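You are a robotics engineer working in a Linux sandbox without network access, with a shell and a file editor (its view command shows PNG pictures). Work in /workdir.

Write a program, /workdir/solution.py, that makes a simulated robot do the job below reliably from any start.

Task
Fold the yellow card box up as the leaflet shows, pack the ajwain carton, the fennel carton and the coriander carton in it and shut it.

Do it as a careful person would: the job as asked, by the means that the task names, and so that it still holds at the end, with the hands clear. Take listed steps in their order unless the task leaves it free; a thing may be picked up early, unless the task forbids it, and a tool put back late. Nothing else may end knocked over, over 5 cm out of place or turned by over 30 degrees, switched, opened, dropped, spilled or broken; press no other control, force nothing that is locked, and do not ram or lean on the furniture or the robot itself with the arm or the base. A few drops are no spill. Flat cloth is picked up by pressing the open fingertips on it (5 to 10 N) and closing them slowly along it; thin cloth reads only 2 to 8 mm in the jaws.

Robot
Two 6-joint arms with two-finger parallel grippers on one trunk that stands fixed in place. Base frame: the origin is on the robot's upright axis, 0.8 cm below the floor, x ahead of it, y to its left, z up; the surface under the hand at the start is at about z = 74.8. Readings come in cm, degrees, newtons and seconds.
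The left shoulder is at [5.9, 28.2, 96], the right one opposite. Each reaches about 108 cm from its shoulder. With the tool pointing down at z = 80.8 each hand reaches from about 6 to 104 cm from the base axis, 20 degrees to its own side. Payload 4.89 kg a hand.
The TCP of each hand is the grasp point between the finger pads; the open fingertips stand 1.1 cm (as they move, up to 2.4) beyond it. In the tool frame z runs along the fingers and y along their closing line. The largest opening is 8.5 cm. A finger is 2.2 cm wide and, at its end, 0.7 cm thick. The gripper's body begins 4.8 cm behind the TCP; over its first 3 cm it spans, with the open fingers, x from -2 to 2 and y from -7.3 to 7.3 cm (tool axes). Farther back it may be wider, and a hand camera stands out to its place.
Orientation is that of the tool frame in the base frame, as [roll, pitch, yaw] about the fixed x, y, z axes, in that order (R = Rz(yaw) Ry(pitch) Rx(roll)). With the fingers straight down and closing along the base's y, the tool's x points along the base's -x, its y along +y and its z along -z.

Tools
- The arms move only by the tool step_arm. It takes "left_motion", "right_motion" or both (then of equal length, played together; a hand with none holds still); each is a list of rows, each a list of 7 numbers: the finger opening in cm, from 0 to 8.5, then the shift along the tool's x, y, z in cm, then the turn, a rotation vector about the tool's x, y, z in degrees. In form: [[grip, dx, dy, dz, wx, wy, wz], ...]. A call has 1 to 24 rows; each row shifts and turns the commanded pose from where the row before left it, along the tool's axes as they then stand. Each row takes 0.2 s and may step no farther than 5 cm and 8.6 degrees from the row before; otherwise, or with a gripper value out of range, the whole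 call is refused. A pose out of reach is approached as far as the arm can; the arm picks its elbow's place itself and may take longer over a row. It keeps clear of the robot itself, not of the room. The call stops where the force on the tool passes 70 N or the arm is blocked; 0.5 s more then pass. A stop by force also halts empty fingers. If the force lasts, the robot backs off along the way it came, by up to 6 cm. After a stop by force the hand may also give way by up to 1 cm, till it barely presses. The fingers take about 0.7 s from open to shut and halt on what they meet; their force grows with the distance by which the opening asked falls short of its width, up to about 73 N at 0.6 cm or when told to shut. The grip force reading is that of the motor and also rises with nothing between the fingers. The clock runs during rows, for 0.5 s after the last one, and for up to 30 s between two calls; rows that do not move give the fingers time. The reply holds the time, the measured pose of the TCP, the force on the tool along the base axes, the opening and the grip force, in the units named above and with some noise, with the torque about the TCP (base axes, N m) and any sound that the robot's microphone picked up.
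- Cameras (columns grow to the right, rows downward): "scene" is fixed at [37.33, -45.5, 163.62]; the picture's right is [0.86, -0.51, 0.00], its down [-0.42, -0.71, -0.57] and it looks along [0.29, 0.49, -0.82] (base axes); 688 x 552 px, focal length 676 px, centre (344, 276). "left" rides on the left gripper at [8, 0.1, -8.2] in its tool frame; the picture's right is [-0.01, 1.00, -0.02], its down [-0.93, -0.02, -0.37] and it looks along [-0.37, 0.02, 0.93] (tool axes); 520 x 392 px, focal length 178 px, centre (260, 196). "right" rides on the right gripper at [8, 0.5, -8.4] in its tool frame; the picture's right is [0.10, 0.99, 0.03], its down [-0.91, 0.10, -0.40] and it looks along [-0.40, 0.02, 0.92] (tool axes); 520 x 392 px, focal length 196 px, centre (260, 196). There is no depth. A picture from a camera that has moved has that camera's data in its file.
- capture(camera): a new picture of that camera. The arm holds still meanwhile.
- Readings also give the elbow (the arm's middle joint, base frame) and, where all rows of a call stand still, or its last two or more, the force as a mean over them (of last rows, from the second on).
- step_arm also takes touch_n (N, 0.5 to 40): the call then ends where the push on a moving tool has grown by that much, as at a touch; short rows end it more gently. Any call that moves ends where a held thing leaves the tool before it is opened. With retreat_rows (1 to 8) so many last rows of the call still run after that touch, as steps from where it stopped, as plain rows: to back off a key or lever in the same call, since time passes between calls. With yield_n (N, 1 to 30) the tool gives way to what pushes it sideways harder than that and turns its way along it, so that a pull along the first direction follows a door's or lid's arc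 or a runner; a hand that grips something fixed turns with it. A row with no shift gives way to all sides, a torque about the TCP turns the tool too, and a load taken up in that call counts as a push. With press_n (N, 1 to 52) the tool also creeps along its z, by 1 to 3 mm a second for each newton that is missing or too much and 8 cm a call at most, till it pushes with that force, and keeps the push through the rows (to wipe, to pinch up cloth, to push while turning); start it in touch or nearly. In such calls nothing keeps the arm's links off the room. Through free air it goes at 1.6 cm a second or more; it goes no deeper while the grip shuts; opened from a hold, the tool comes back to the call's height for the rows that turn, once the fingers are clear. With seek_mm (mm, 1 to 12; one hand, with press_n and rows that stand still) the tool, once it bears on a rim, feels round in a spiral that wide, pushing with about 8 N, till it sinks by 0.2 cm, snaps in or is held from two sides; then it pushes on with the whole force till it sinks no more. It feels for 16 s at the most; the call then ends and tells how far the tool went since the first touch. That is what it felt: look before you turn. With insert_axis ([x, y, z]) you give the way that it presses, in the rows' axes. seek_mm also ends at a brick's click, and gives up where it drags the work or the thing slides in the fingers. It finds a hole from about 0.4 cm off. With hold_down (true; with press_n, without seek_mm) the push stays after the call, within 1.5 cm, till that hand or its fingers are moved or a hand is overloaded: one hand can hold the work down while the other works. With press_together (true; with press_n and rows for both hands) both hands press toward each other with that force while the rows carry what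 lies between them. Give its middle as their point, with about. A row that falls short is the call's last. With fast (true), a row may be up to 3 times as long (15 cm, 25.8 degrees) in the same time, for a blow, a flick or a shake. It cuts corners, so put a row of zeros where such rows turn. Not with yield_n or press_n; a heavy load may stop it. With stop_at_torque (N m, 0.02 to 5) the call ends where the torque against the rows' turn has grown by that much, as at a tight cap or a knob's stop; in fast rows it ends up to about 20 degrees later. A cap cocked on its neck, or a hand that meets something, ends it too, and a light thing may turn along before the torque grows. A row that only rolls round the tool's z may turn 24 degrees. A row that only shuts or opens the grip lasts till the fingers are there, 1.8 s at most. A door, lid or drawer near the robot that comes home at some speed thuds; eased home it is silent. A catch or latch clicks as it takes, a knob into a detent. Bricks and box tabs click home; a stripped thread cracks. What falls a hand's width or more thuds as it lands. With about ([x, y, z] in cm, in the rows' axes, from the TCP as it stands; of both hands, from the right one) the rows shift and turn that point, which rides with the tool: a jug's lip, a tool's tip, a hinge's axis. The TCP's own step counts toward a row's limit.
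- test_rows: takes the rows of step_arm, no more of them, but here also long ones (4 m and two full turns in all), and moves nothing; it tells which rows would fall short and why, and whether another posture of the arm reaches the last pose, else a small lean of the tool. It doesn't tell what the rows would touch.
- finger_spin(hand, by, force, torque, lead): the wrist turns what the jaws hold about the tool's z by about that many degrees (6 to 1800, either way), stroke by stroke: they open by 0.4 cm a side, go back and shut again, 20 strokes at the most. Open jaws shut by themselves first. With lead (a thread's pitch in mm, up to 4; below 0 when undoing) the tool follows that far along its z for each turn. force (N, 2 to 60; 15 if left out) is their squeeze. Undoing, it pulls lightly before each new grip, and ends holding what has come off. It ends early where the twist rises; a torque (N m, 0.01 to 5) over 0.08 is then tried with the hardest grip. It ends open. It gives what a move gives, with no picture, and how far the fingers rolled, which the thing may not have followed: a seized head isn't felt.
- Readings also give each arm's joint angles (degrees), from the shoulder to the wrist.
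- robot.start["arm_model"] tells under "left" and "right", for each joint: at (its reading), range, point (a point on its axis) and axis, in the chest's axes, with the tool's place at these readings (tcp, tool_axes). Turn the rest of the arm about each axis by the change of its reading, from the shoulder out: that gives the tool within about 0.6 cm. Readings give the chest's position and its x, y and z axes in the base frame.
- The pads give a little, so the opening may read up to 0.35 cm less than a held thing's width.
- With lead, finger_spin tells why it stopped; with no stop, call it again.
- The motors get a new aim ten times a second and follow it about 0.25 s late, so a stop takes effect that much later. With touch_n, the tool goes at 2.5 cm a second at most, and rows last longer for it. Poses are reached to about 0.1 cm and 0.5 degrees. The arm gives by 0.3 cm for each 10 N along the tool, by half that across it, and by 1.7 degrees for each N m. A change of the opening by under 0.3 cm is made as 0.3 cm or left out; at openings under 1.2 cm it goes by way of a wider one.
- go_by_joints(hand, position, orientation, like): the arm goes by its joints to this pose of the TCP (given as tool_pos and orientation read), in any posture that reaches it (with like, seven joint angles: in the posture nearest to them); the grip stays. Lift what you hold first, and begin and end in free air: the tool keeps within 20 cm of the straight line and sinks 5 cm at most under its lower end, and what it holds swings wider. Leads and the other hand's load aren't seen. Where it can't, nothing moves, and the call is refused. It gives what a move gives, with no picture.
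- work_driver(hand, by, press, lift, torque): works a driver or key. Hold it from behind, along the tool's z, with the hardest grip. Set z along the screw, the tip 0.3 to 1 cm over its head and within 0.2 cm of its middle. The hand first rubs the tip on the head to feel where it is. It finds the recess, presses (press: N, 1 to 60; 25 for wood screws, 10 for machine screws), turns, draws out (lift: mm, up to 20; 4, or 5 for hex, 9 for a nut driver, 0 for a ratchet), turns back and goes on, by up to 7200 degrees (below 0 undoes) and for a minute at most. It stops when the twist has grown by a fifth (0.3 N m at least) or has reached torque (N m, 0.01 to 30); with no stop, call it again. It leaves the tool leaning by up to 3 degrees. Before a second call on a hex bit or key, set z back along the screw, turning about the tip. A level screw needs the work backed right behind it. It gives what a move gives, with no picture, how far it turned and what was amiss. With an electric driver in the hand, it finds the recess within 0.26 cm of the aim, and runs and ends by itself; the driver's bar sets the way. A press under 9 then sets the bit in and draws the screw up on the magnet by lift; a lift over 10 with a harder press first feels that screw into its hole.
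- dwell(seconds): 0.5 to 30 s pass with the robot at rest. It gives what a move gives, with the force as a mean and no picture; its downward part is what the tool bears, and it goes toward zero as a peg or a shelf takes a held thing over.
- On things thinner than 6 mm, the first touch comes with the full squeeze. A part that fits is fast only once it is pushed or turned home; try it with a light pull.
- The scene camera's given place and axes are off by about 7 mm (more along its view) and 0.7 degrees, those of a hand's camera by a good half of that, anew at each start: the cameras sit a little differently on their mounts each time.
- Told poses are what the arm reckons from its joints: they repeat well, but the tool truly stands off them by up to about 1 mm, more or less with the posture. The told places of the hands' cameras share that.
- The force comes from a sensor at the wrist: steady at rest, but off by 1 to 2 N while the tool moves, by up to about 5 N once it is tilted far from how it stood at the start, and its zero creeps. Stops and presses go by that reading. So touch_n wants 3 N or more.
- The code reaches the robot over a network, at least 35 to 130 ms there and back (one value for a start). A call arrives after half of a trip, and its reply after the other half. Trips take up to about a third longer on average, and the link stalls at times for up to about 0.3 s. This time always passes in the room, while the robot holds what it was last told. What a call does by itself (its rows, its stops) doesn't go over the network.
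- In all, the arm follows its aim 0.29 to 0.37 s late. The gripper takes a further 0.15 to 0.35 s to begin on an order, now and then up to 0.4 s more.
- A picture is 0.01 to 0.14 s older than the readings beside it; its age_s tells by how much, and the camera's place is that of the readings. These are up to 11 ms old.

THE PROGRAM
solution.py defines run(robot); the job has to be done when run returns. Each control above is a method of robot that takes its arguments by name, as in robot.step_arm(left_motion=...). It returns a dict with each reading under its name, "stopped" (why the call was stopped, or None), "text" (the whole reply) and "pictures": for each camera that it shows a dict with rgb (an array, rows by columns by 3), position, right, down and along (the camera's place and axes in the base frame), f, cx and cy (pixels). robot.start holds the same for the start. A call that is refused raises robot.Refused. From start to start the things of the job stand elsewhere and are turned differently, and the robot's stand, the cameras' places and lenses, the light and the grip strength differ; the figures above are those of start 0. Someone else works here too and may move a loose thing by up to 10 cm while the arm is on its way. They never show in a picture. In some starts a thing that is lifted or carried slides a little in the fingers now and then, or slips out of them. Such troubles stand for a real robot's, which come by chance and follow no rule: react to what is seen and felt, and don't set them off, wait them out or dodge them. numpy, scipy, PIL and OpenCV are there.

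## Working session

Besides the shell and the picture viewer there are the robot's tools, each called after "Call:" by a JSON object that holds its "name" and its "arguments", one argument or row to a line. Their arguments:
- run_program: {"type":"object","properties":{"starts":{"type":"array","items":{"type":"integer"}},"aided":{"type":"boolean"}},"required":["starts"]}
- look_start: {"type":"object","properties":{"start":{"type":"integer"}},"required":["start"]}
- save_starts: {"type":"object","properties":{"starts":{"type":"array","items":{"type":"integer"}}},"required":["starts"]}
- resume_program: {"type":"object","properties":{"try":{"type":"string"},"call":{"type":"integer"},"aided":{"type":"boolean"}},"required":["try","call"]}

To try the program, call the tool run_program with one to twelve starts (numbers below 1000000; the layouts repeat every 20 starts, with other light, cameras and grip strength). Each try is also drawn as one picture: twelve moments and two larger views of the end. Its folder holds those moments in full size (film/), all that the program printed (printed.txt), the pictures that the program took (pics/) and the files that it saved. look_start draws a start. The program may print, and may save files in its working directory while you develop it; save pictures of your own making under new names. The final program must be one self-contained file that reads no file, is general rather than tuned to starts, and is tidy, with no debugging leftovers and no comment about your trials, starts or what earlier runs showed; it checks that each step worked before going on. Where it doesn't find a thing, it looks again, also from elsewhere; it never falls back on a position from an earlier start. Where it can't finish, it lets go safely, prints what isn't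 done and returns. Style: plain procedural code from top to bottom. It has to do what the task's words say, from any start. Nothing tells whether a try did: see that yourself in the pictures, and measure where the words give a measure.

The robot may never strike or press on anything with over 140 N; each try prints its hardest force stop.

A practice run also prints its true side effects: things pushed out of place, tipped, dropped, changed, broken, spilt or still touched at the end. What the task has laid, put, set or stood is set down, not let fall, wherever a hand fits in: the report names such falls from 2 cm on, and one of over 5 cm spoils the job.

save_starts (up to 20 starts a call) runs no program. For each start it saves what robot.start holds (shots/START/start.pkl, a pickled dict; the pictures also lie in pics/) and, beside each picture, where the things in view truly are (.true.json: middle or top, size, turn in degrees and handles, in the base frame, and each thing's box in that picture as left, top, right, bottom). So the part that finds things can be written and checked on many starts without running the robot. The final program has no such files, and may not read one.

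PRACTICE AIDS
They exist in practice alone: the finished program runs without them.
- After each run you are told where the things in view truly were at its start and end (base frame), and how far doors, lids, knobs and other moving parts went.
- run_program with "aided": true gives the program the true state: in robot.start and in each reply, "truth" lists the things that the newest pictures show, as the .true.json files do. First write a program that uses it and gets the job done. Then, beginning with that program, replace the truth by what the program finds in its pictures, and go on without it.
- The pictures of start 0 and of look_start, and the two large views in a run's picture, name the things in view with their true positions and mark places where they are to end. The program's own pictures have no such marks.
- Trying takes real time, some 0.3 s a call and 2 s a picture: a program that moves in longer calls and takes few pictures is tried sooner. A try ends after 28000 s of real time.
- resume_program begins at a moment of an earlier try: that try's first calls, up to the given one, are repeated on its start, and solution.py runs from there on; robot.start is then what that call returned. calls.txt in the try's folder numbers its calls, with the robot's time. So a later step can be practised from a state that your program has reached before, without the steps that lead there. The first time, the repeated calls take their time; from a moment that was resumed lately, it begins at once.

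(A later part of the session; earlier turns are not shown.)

View /workdir/v/leaf.png

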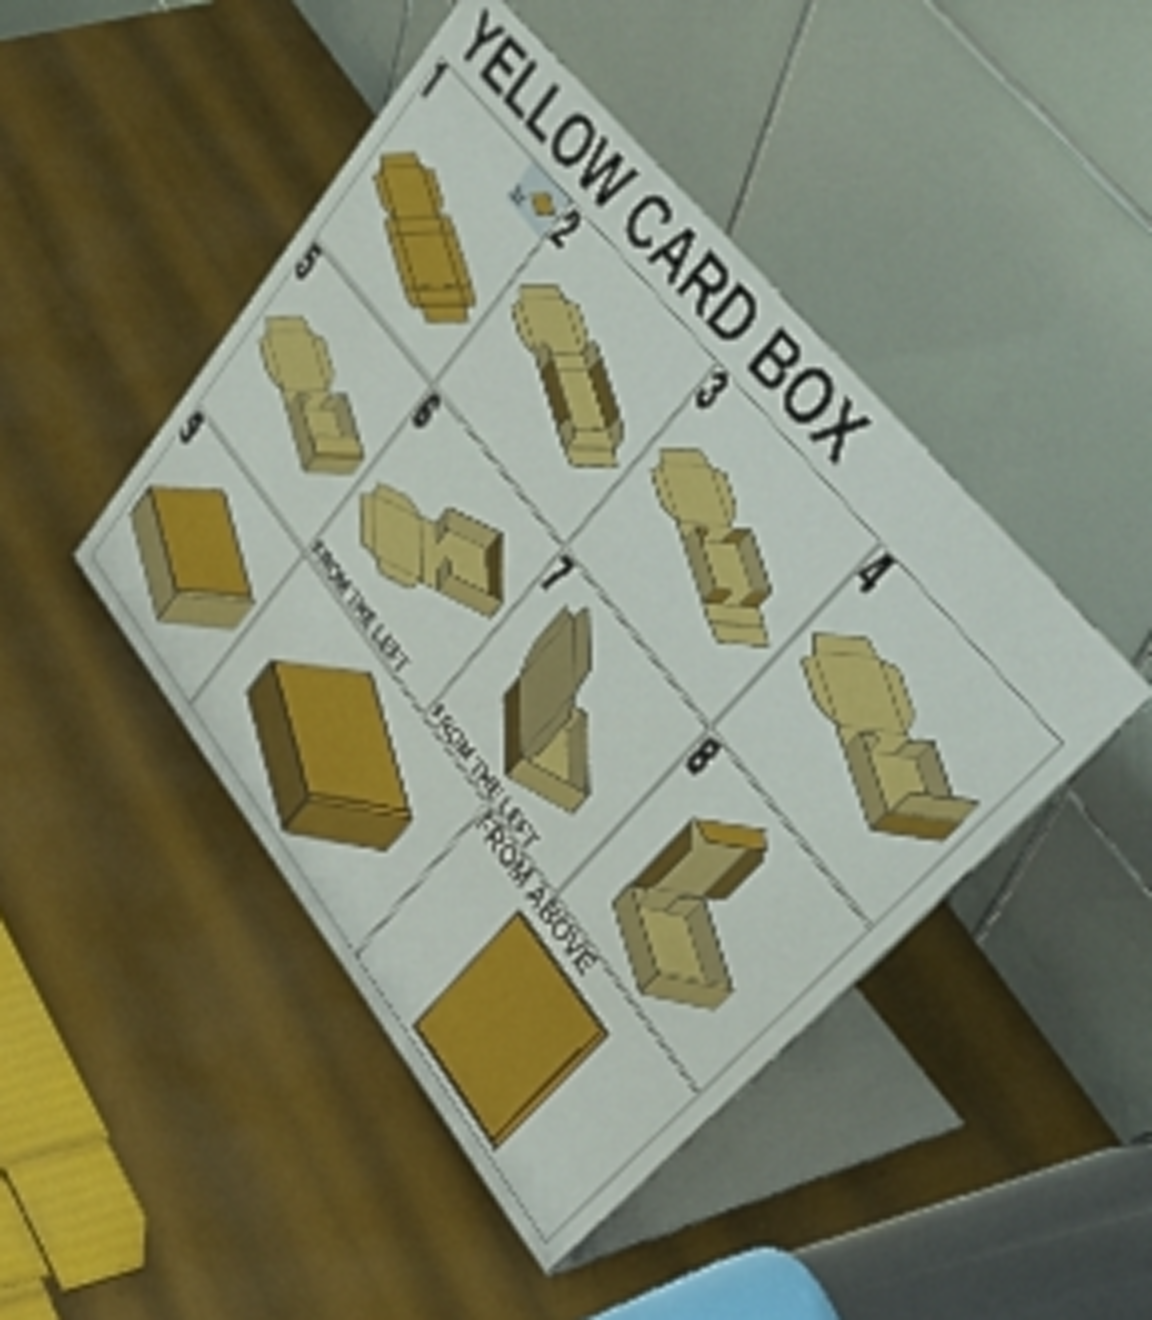

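View /workdir/v/box.png

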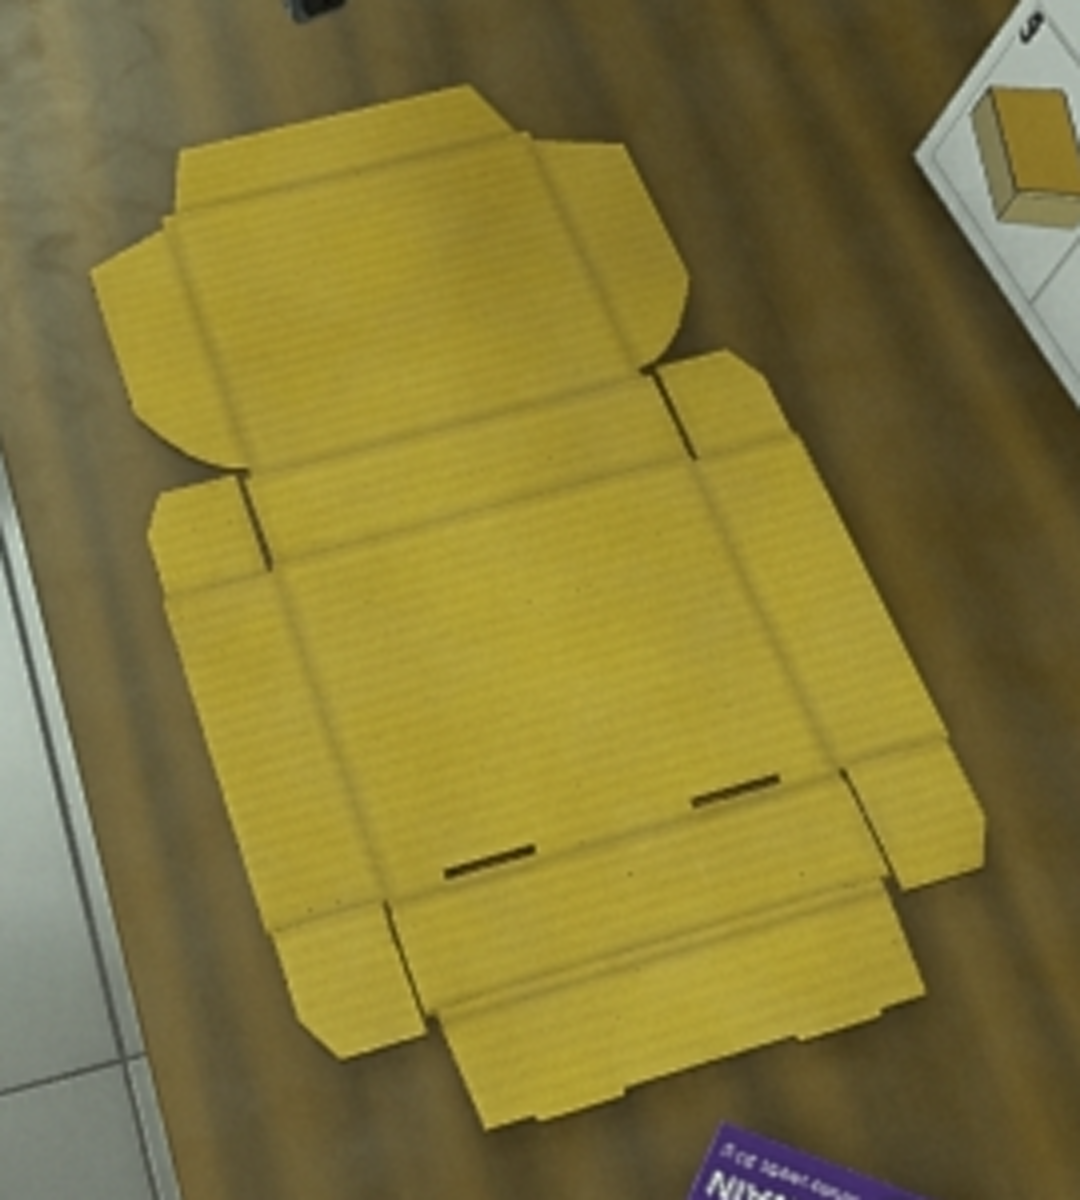

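View /workdir/v/m0.png

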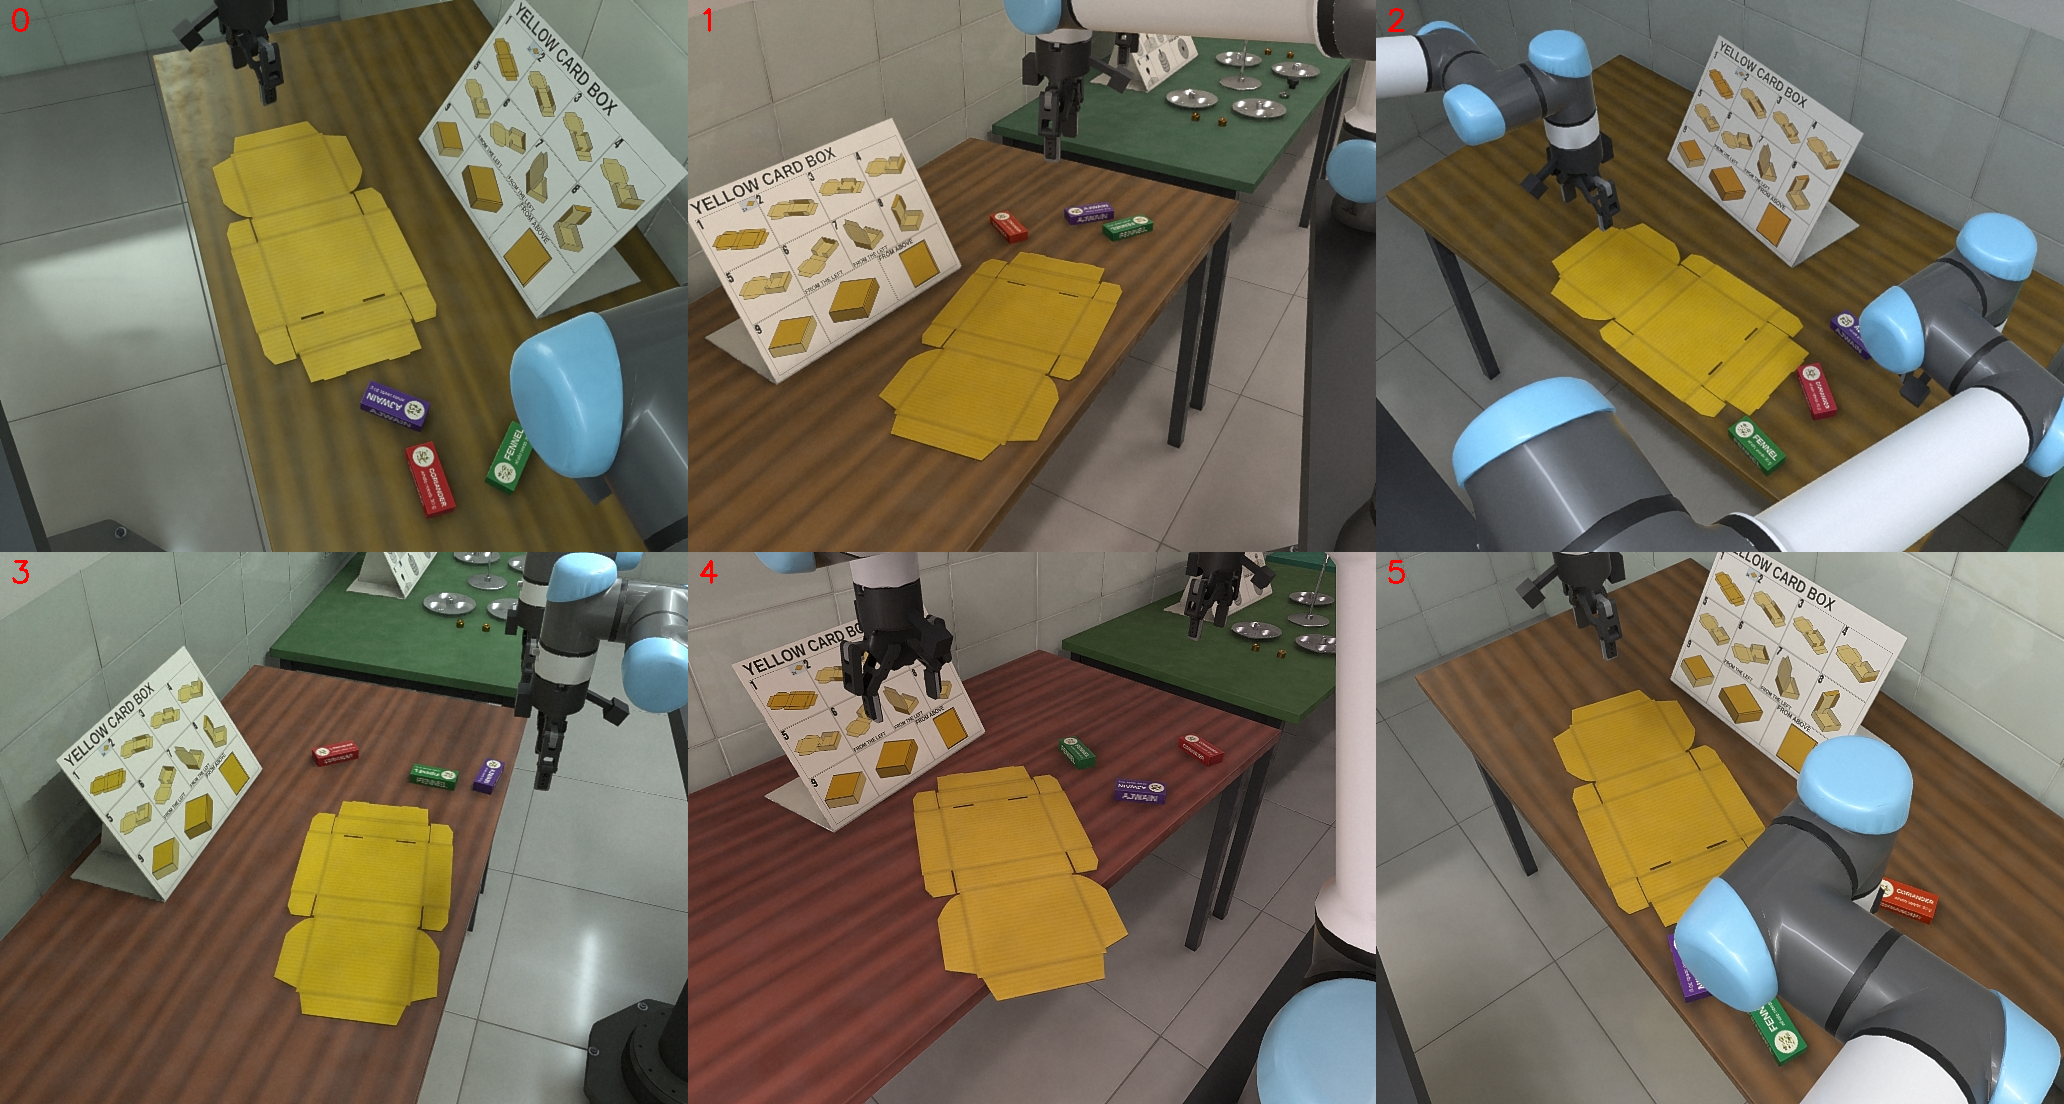

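View /workdir/v/m1.png

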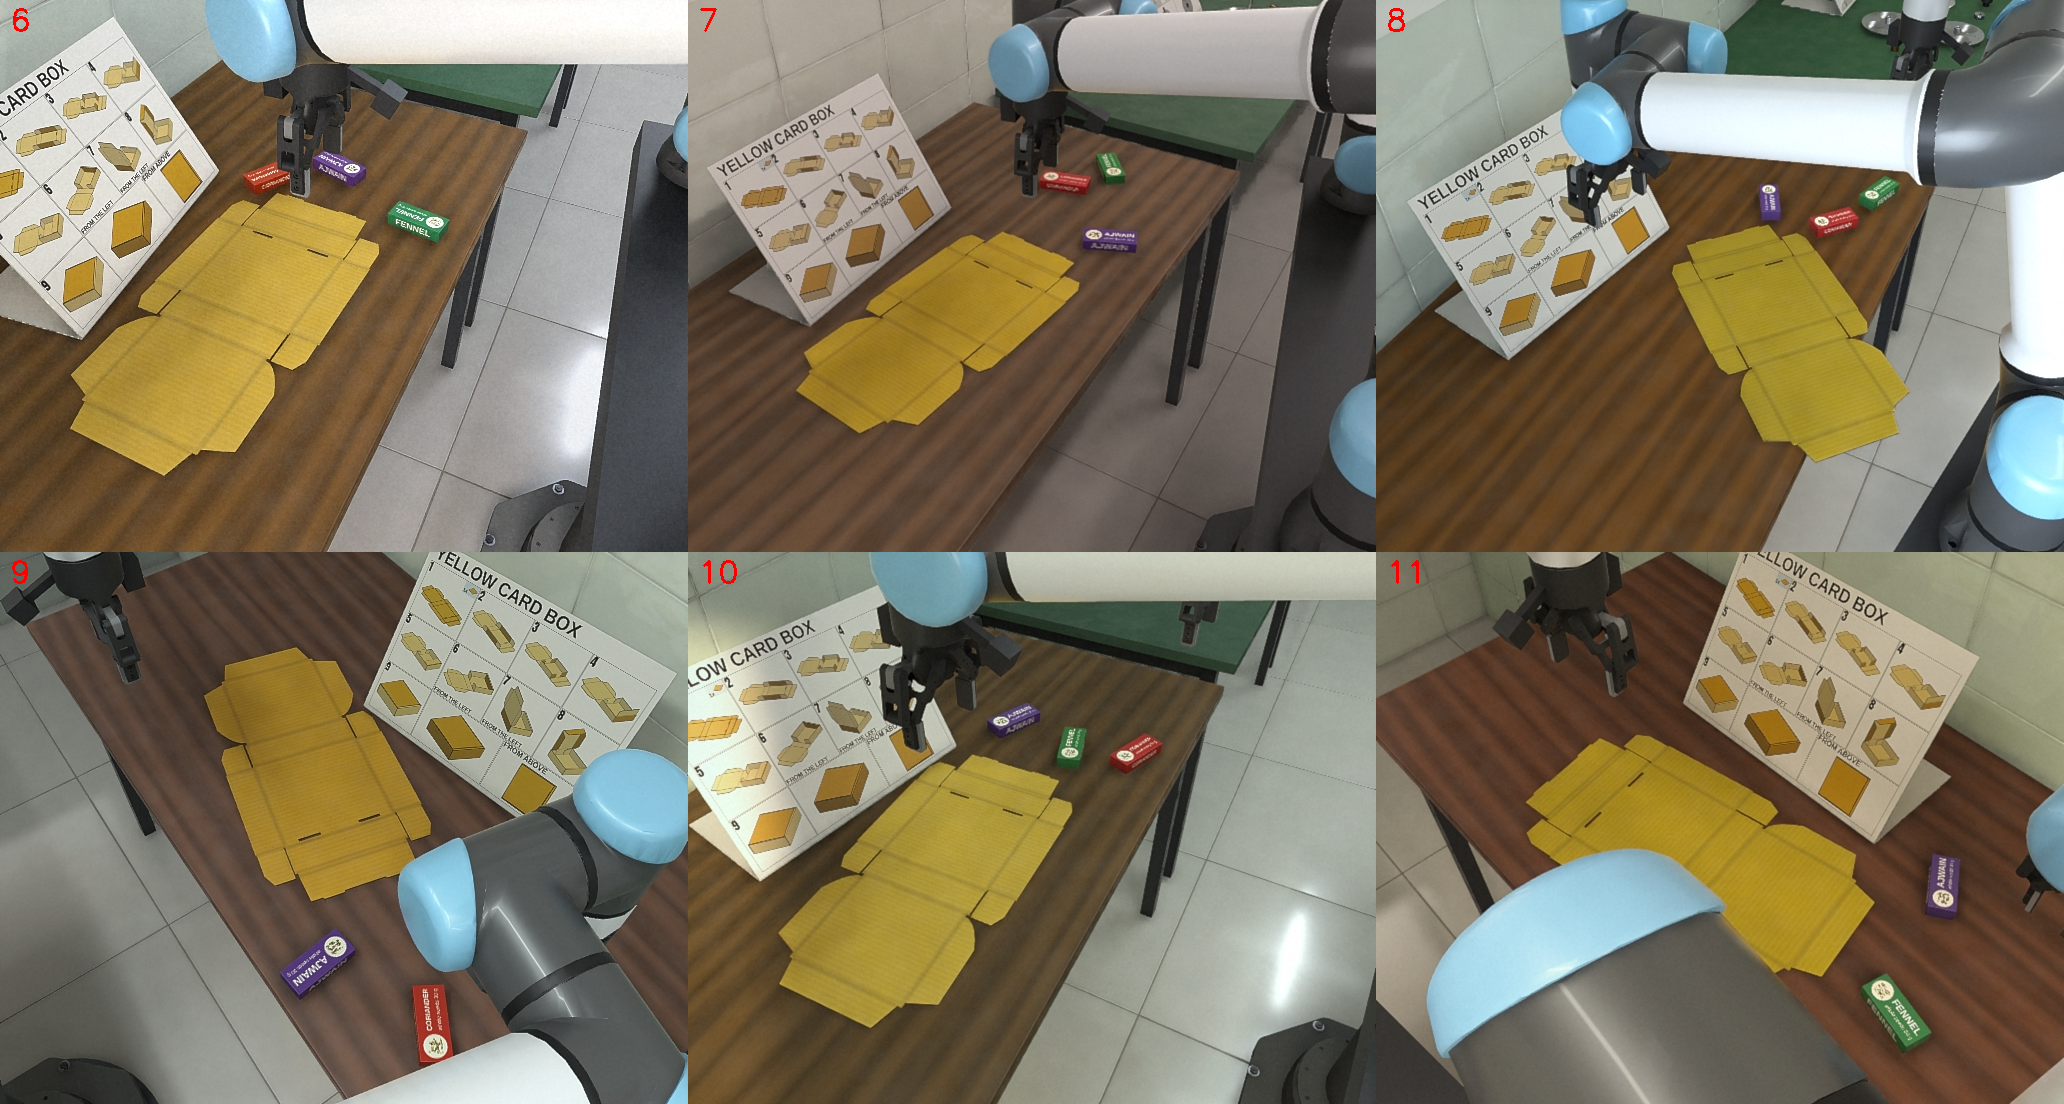

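View /workdir/v/m2.png

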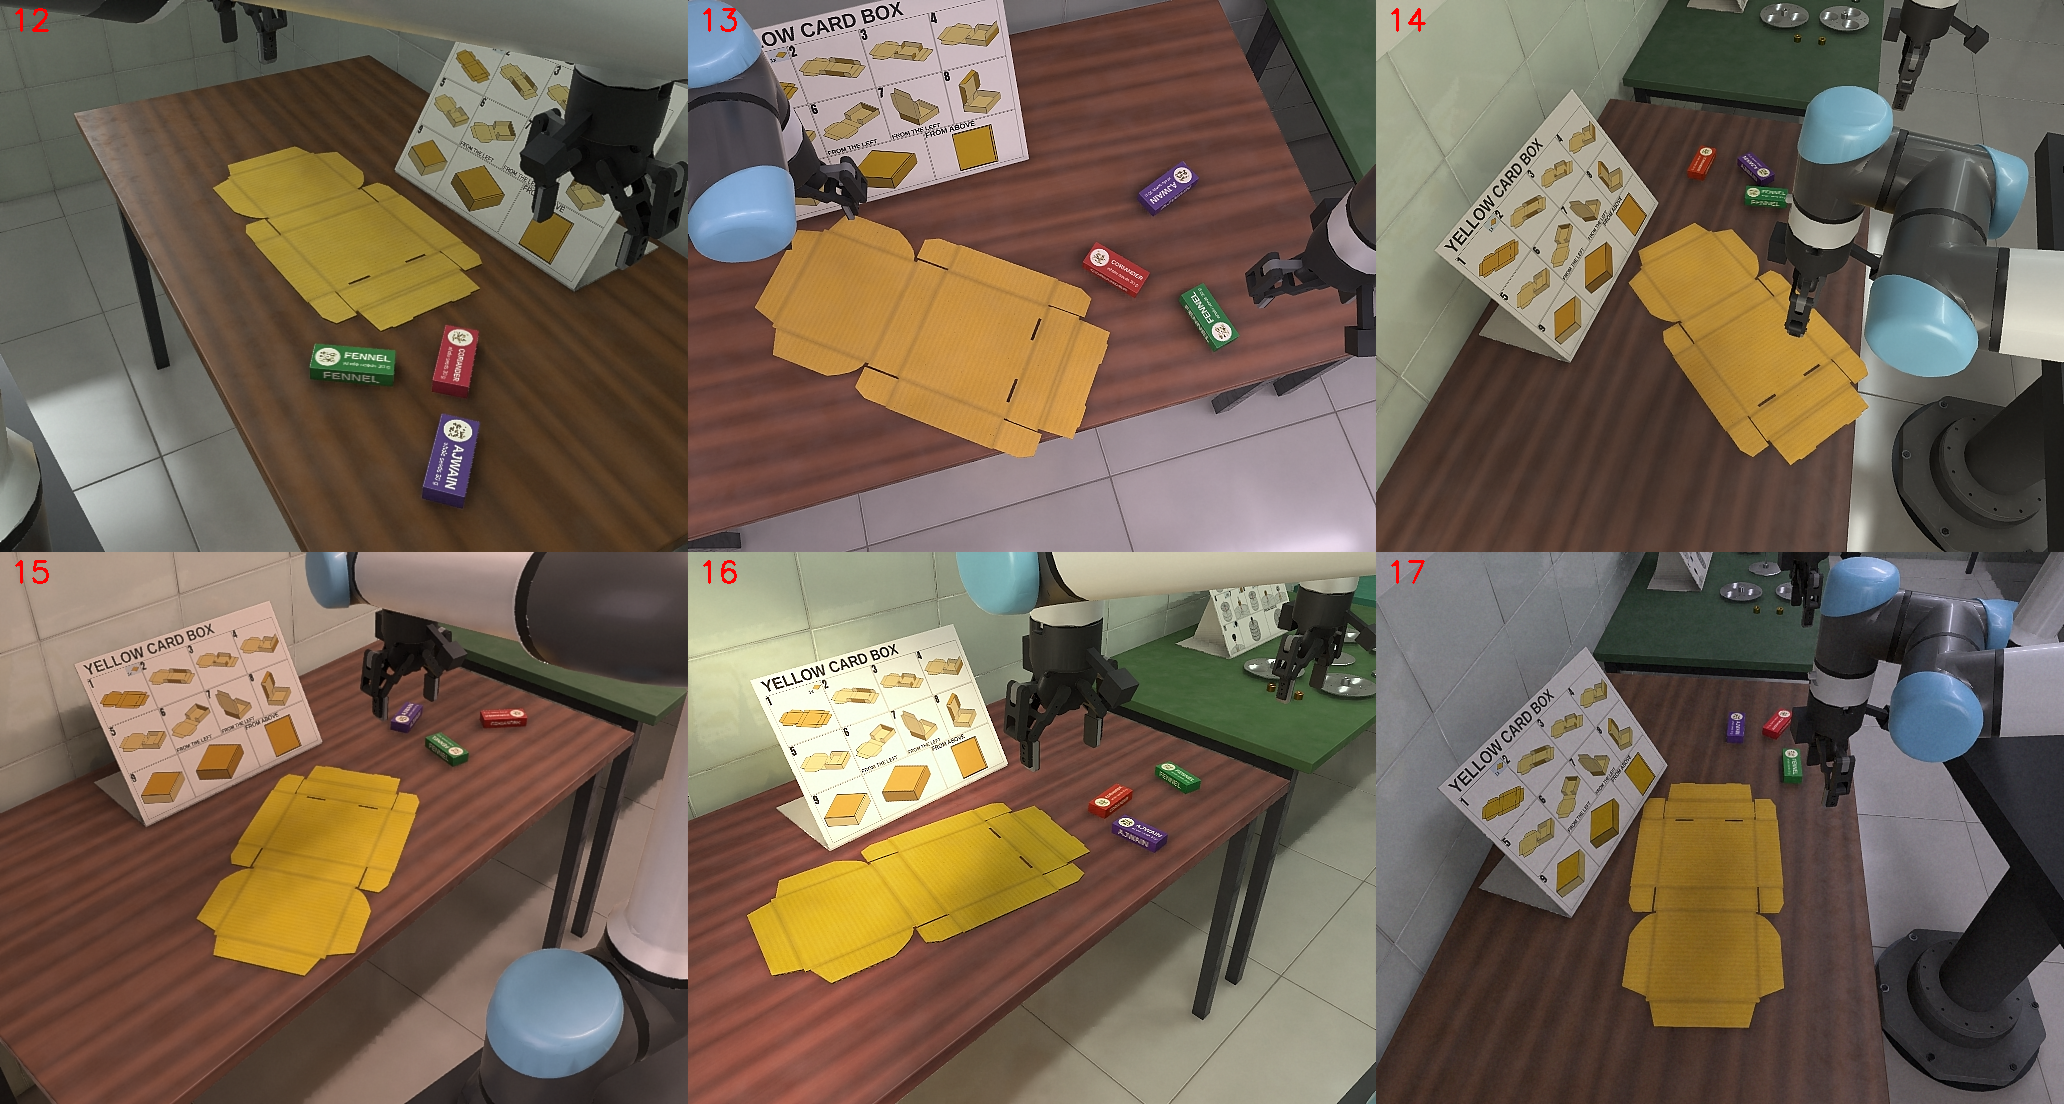

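```bash
cd /workdir; cat > t.py <<'E'
import json,pickle,numpy as np
for s in range(20):
    T={}
    for c in ['scene','left','right']:
        for t in json.load(open(f'shots/{s}/pics/000_{c}.true.json'))['things']: T[t['name']]=t
    d=pickle.load(open(f'shots/{s}/start.pkl','rb'))
    b=T['yellow card box']
    print(s,b['centre'],b['size'],b['yaw'],T['yellow card box inside']['size'],[(T[k]['centre'][:2],T[k]['yaw']) for k in ['ajwain carton','fennel carton','coriander carton'] if k in T],T['ajwain carton']['size'],d['pictures']['scene']['position'].round(0),d['left_tool_pos'],d['right_tool_pos'])
    if s in(0,1):
        print([k for k in T])
E
python3 t.py
```

```text
0 [68.0, 10.9, 74.9] [18.3, 17.3, 0.3] -12.0 [15.6, 13.6] [([63.7, -15.2], 126.0), ([72.9, -29.4], 29.0), ([61.8, -26.1], -106.0)] [8.9, 3.8, 2.2] [ 37. -46. 164.] [66.43, 28.09, 101.29] [68.16, -40.94, 106.89]
['yellow card box', 'ajwain carton', 'yellow card box inside', 'fennel carton', 'coriander carton', 'yellow card box lid', 'yellow card box back wall', 'yellow card box left lid wing', 'yellow card box left back ear', 'yellow card box lid flap', 'yellow card box right lid wing', 'yellow card box right back ear', 'yellow card box left side', 'yellow card box right side', 'yellow card box front wall', 'yellow card box left front ear']
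1 [62.5, 1.1, 73.2] [18.3, 17.3, 0.3] -3.0 [15.6, 13.6] [([60.8, -36.2], -145.0), ([51.7, -32.6], 45.0), ([75.1, -25.5], 135.0)] [9.7, 4.1, 2.0] [ 29. 102. 150.] [55.95, 3.72, 107.13] [56.32, -44.65, 105.94]
['yellow card box', 'ajwain carton', 'yellow card box inside', 'fennel carton', 'coriander carton', 'yellow card box left side', 'yellow card box left back ear', 'yellow card box back wall', 'yellow card box left front ear', 'yellow card box front wall', 'yellow card box wall top', 'yellow card box right side', 'yellow card box inner wall', 'yellow card box left lid wing', 'yellow card box right back ear', 'yellow card box lid']
2 [67.1, 8.4, 74.1] [18.3, 17.3, 0.3] 5.0 [15.6, 13.6] [([85.9, -13.4], -97.0), ([56.3, -16.0], -95.0), ([71.3, -16.1], -121.0)] [9.8, 4.1, 2.3] [  9. -55. 187.] [55.61, 21.81, 103.47] [65.8, -37.37, 103.95]
3 [75.7, 17.5, 74.8] [18.3, 17.3, 0.3] 4.0 [15.6, 13.6] [([57.1, -14.6], 77.0), ([68.4, -11.8], -6.0), ([90.4, -15.9], -146.0)] [9.5, 4.0, 2.4] [ 61. 118. 168.] [50.85, 23.61, 105.65] [53.01, -18.15, 98.35]
4 [65.1, 18.0, 74.5] [18.3, 17.3, 0.3] 57.0 [15.6, 13.6] [([53.3, -6.6], 34.0), ([70.8, -9.4], 157.0), ([53.0, -27.7], 162.0)] [9.1, 3.8, 2.3] [  8.  71. 136.] [67.34, 31.53, 102.42] [56.6, -27.99, 99.7]
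5 [65.2, 32.5, 73.3] [18.3, 17.3, 0.3] -7.0 [15.6, 13.6] [([54.1, 7.3], -105.0), ([59.1, -6.4], 87.0), ([87.5, -0.8], -56.0)] [10.1, 4.2, 2.2] [ 35. -30. 162.] [63.9, 49.46, 101.09] [58.9, -10.8, 100.36]
6 [66.5, 5.5, 74.7] [18.3, 17.3, 0.3] -4.0 [15.6, 13.6] [([66.1, -24.1], -17.0), ([48.3, -14.8], -10.0), ([76.2, -17.0], 58.0)] [9.4, 3.9, 2.2] [ 29.  67. 144.] [55.11, 10.4, 100.88] [57.89, -39.19, 98.58]
7 [68.3, 8.0, 74.8] [18.3, 17.3, 0.3] -17.0 [15.6, 13.6] [([50.0, -15.7], -168.0), ([57.3, -42.6], -62.0), ([64.8, -33.4], -177.0)] [10.2, 4.3, 2.1] [ 23. 103. 161.] [54.92, 11.33, 104.11] [58.35, -33.58, 102.51]
8 [57.6, 18.3, 73.7] [18.3, 17.3, 0.3] 58.0 [15.6, 13.6] [([72.4, -4.1], 128.0), ([55.9, -20.1], -97.0), ([58.6, -6.3], -120.0)] [8.9, 3.7, 2.4] [  7. 100. 170.] [67.79, 42.14, 105.62] [52.8, -18.74, 99.87]
9 [74.2, 10.8, 73.7] [18.3, 17.3, 0.3] -10.0 [15.6, 13.6] [([58.4, -15.4], -170.0), ([83.8, -26.9], -15.0), ([66.8, -30.4], 61.0)] [10.0, 4.2, 2.1] [ 42. -48. 162.] [51.84, 21.35, 105.37] [71.54, -36.39, 99.66]
10 [77.3, 27.3, 74.4] [18.3, 17.3, 0.3] 5.0 [15.6, 13.6] [([86.0, -2.8], -112.0), ([72.5, -0.8], -70.0), ([61.7, -5.0], -107.0)] [9.6, 4.1, 2.1] [ 31.  85. 146.] [68.9, 38.84, 105.77] [55.46, -8.12, 99.97]
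11 [60.5, 13.1, 74.9] [18.3, 17.3, 0.3] -177.0 [15.6, 13.6] [([77.3, -26.3], 26.0), ([56.8, -31.1], -112.0), ([41.3, -34.1], -66.0)] [9.1, 3.8, 2.3] [ 12. -41. 165.] [54.13, 14.43, 108.44] [63.81, -42.65, 100.26]
12 [68.6, 8.8, 74.0] [18.3, 17.3, 0.3] -5.0 [15.6, 13.6] [([50.8, -30.3], -144.0), ([51.0, -12.5], -44.0), ([61.8, -19.7], -142.0)] [10.3, 4.3, 2.1] [ 13. -61. 137.] [54.46, 13.29, 107.32] [61.74, -32.61, 101.37]
13 [60.9, 25.9, 74.3] [18.3, 17.3, 0.3] -24.0 [15.6, 13.6] [([84.9, -6.6], 125.0), ([62.5, -9.9], 26.0), ([71.0, 3.5], -126.0)] [9.7, 4.1, 2.3] [ 31.  20. 175.] [68.71, 42.55, 104.28] [54.87, -11.36, 106.27]
14 [64.7, 20.2, 74.1] [18.3, 17.3, 0.3] -127.0 [15.6, 13.6] [([79.7, -25.7], -37.0), ([74.8, -17.5], -168.0), ([92.5, -23.7], 90.0)] [9.5, 4.0, 2.2] [ 57.  65. 158.] [59.0, 25.75, 101.27] [53.09, -18.0, 107.04]
15 [68.0, 23.0, 74.9] [18.3, 17.3, 0.3] 36.0 [15.6, 13.6] [([88.5, -13.2], -62.0), ([73.6, -10.8], -6.0), ([75.3, -29.3], 58.0)] [9.4, 3.9, 2.2] [-19.  86. 157.] [52.18, 20.45, 105.95] [64.38, -17.8, 107.77]
16 [78.1, 31.7, 73.9] [18.3, 17.3, 0.3] -5.0 [15.6, 13.6] [([65.8, 4.2], -170.0), ([74.6, -16.0], 174.0), ([76.5, 0.6], -79.0)] [9.1, 3.8, 2.1] [  8.  73. 137.] [55.6, 31.56, 104.37] [53.75, -15.86, 100.3]
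17 [72.4, -8.7, 73.7] [18.3, 17.3, 0.3] -8.0 [15.6, 13.6] [([61.3, -45.5], 78.0), ([51.1, -30.0], 80.0), ([50.8, -45.6], 51.0)] [9.3, 3.9, 2.2] [ 78.  52. 149.] [56.09, 0.02, 98.59] [49.18, -43.21, 103.65]
18 [73.4, 5.9, 74.7] [18.3, 17.3, 0.3] 8.0 [15.6, 13.6] [([78.1, -23.0], -96.0), ([64.8, -24.6], 29.0), ([56.5, -16.8], 94.0)] [9.6, 4.1, 2.0] [ 38. -53. 160.] [60.69, 15.97, 105.39] [67.32, -42.25, 101.0]
19 [75.6, 23.0, 74.8] [18.3, 17.3, 0.3] -5.0 [15.6, 13.6] [([82.3, -3.9], 104.0), ([59.7, -16.2], 53.0), ([75.8, -16.4], 98.0)] [9.7, 4.1, 2.2] [ 53. -40. 163.] [60.32, 24.78, 103.82] [53.93, -15.36, 104.68]
```

```bash
cd /workdir; cat > t.py <<'E'
import json,pickle,numpy as np,collections
A=collections.defaultdict(lambda: collections.defaultdict(list))
for s in range(20):
    T={}
    for c in ['scene','left','right']:
        for t in json.load(open(f'shots/{s}/pics/000_{c}.true.json'))['things']: T[t['name']]=t
    b=T['yellow card box']
    a=np.radians(b['yaw'])
    if 'yellow card box lid' in T:
        v=np.array(T['yellow card box lid']['centre'])-np.array(T.get('yellow card box front wall',b)['centre']); a=np.arctan2(-v[0],v[1])
    R=np.array([[np.cos(a),-np.sin(a),0],[np.sin(a),np.cos(a),0],[0,0,1]])
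    for k,t in T.items():
        if 'pivot' in t:
            A[k]['c'].append(R.T@(np.array(t['centre'])-b['centre']))
            A[k]['p'].append(R.T@(np.array(t['pivot'])-b['centre']))
            A[k]['a'].append(R.T@np.array(t['axis']))
            A[k]['so'].append(t['shut_open']); A[k]['now'].append([t['now']])
            if 'handles' in t: A[k]['h'].append(R.T@(np.array(t['handles'][0])-b['centre']))
for k,v in A.items():
    print(k[16:],len(v['c']),{kk:np.mean(vv,0).round(2).tolist() for kk,vv in v.items()})
E
python3 t.py; python3 -c "import mujoco; print(mujoco.__version__)"
cat > rect.py <<'E'
import pickle,cv2,numpy as np,json
for s in [6,9]:
    d=pickle.load(open(f'shots/{s}/start.pkl','rb'))
    b=json.load(open(f'shots/{s}/pics/000_scene.true.json'))['things'][0]
    p=d['pictures']['scene']; a=np.radians(b['yaw'])
    u,v=np.meshgrid(np.arange(-22,37,.04),np.arange(-17,17,.04))
    X=np.stack([b['centre'][0]+np.cos(a)*v-np.sin(a)*u,b['centre'][1]+np.sin(a)*v+np.cos(a)*u,0*u+b['foot_top_z'][1]],-1)-p['position']
    z=X@p['along']
    im=cv2.remap(p['rgb'],(p['cx']+p['f']*(X@p['right'])/z).astype('f4'),(p['cy']+p['f']*(X@p['down'])/z).astype('f4'),cv2.INTER_CUBIC)
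    cv2.imwrite(f'v/rect{s}.png',im[:,:,::-1])
E
python3 rect.py
```

```text
lid 18 {'c': [0.01, 21.62, 0.0], 'p': [0.01, 13.46, 0.0], 'a': [1.0, -0.0, 0.0], 'so': [90.0, 0.0], 'now': [0.0]}
back wall 20 {'c': [-0.0, 11.07, 0.0], 'p': [0.0, 8.65, 0.0], 'a': [1.0, 0.0, 0.0], 'so': [90.0, 0.0], 'now': [0.0]}
left lid wing 16 {'c': [-10.54, 21.95, 0.0], 'p': [-8.68, 21.64, 0.0], 'a': [0.0, 1.0, 0.0], 'so': [90.0, 0.0], 'now': [0.0], 'h': [-11.88, 23.04, 0.0]}
left back ear 19 {'c': [-11.54, 11.03, 0.0], 'p': [-11.63, 8.32, 0.0], 'a': [1.0, 0.0, 0.0], 'so': [90.0, 0.0], 'now': [0.0], 'h': [-10.56, 13.08, 0.0]}
lid flap 7 {'c': [-0.01, 31.72, 0.0], 'p': [-0.02, 29.77, 0.0], 'a': [1.0, -0.0, 0.0], 'so': [90.0, 0.0], 'now': [0.0], 'h': [-0.0, 32.94, 0.0]}
right lid wing 8 {'c': [10.57, 21.94, 0.0], 'p': [8.71, 21.62, 0.0], 'a': [-0.0, -1.0, 0.0], 'so': [90.0, 0.0], 'now': [0.0], 'h': [11.9, 23.01, 0.0]}
right back ear 16 {'c': [11.55, 11.02, 0.0], 'p': [11.63, 8.32, 0.0], 'a': [1.0, -0.0, 0.0], 'so': [90.0, 0.0], 'now': [0.0], 'h': [11.13, 13.06, 0.0]}
left side 20 {'c': [-11.56, -0.01, 0.0], 'p': [-9.15, -0.0, 0.0], 'a': [-0.0, 1.0, 0.0], 'so': [90.0, 0.0], 'now': [0.0]}
right side 17 {'c': [11.56, 0.0, 0.0], 'p': [9.15, -0.0, 0.0], 'a': [0.0, -1.0, 0.0], 'so': [90.0, 0.0], 'now': [0.0]}
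front wall 17 {'c': [0.03, -11.08, 0.0], 'p': [0.01, -8.67, 0.0], 'a': [-1.0, -0.0, 0.0], 'so': [90.0, 0.0], 'now': [0.0]}
left front ear 17 {'c': [-11.55, -11.24, 0.0], 'p': [-11.62, -8.33, 0.0], 'a': [-1.0, -0.0, 0.0], 'so': [90.0, 0.0], 'now': [0.0], 'h': [-10.57, -13.52, 0.0]}
wall top 14 {'c': [0.02, -13.82, 0.0], 'p': [0.02, -13.45, 0.0], 'a': [-1.0, -0.0, 0.0], 'so': [90.0, 0.0], 'now': [0.0]}
inner wall 17 {'c': [0.01, -16.5, 0.0], 'p': [0.02, -14.14, 0.0], 'a': [-1.0, 0.0, 0.0], 'so': [90.0, 0.0], 'now': [0.0], 'h': [-0.0, -18.07, 0.0]}
right front ear 6 {'c': [11.57, -11.22, 0.0], 'p': [11.62, -8.29, 0.0], 'a': [-1.0, -0.0, 0.0], 'so': [90.0, 0.0], 'now': [0.0], 'h': [11.13, -13.51, 0.0]}
3.10.0
```

View /workdir/v/rect6.png

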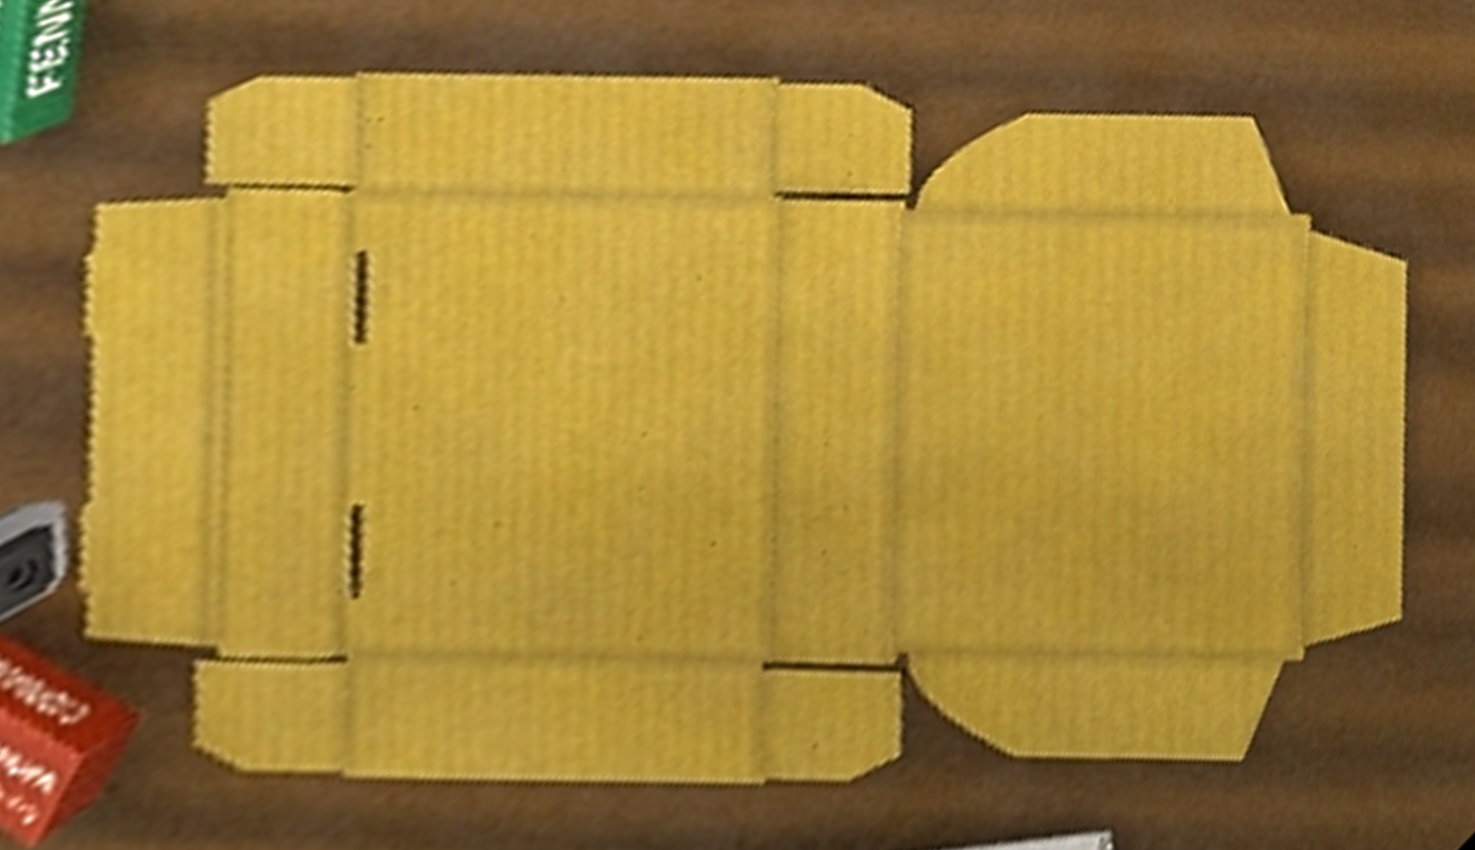

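```bash
cd /workdir; mkdir -p dev; cat > dev/base0.py <<'E'
import numpy as np, cv2
from scipy.spatial.transform import Rotation as Rot
S={}
def unit(v):
    v=np.asarray(v,float); return v/np.linalg.norm(v)
def frame(z,y):
    z=unit(z); y=np.asarray(y,float); y=unit(y-z*(y@z)); return np.column_stack([np.cross(y,z),y,z])
def meas(h):
    r=S['r']; return np.array(r[h+'_tool_pos'],float),Rot.from_euler('xyz',r[h+'_orientation'],degrees=True).as_matrix()
def init(robot):
    S['robot']=robot; S['r']=robot.start
    S['cmd']={h:meas(h) for h in('left','right')}
    S['g']={h:min(8.5,max(0,robot.start[h+'_opening'])) for h in('left','right')}
def go(h,p=None,R=None,g=None,step=4,**kw):
    p0,R0=S['cmd'][h]
    p=p0 if p is None else np.array(p,float); R=R0 if R is None else R
    if g is not None: S['g'][h]=g
    w=Rot.from_matrix(R0.T@R).as_rotvec()
    n=int(max(1,np.ceil(np.linalg.norm(p-p0)/step),np.ceil(np.degrees(np.linalg.norm(w))/8)))
    rows=[]
    for i in range(n):
        Ri=R0@Rot.from_rotvec(w*i/n).as_matrix()
        rows.append([S['g'][h],*(Ri.T@(p-p0)/n),*np.degrees(w/n)])
    for k in range(0,n,24):
        S['r']=S['robot'].step_arm(**{h+'_motion':[[float(x) for x in r] for r in rows[k:k+24]]},**kw)
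        if S['r']['stopped']:
            S['cmd'][h]=meas(h); print('STOP',S['r']['stopped']); return S['r']
    S['cmd'][h]=(p,R)
    return S['r']
E
cat > dev/e1.py <<'E'
def run(robot):
    init(robot)
    print(robot.start.get('truth'))
    print([a for a in dir(robot) if not a.startswith('_')])
    r=go('left',[82,10,97],frame([1,0,-0.25],[0,-1,0]) if 0 else frame([0.45,0,-1],[0,1,0]),8.5)
    print(r['text'],list(r.keys()),list(r['pictures']))
    r=robot.capture(camera='left'); print(r['text'],list(r.keys()))
    go('left',[84,10,88]); robot.capture(camera='left')
    robot.capture(camera='scene')
    D=frame([0,0,-1],[0,1,0])
    go('left',[68,11,90],D,0)
    go('left',[68,11,79])
    r=go('left',[68,11,75],step=0.2,touch_n=3); print(r['text'])
    r=robot.dwell(seconds=1); print(r['text'])
    for k in range(4):
        r=go('left',S['cmd']['left'][0]-[0,0,0.1]); print(S['cmd']['left'][0],r['left_tool_pos'],r['left_ft_force'])
    for k in range(2):
        r=go('left'); print(S['cmd']['left'][0],r['left_tool_pos'],r['left_ft_force'])
    r=go('left',[68,11,79]); print(S['cmd']['left'][0],r['left_tool_pos'],r['left_ft_force'])
    for g in (2,4,6,8.5):
        go('left',g=g);go('left')
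        r=go('left',[68,11,75],step=0.2,touch_n=3); print(g,r['left_tool_pos'],r['left_ft_force'],r['left_opening'])
        r=go('left',[68,11,79]); print(S['cmd']['left'][0],r['left_tool_pos'],r['left_ft_force'])
    go('left',[62,10,100],g=8.5)
    go('right',[62,-15,106],Rot.from_euler('x',0,degrees=True).as_matrix()@frame([0,1,-0.05],[1,0,0]))
    print(S['r']['text'])
    for R in (D,frame([0,0,-1],[1,0,0])):
        for g in (8.5,4,0):
            go('left',R=R,g=g); go('left'); r=robot.capture(camera='right'); print(r['left_tool_pos'],r['left_orientation'],r['left_opening'])
    robot.capture(camera='scene')
E
cat dev/base0.py dev/e1.py > solution.py
```

```text
(no output)
```

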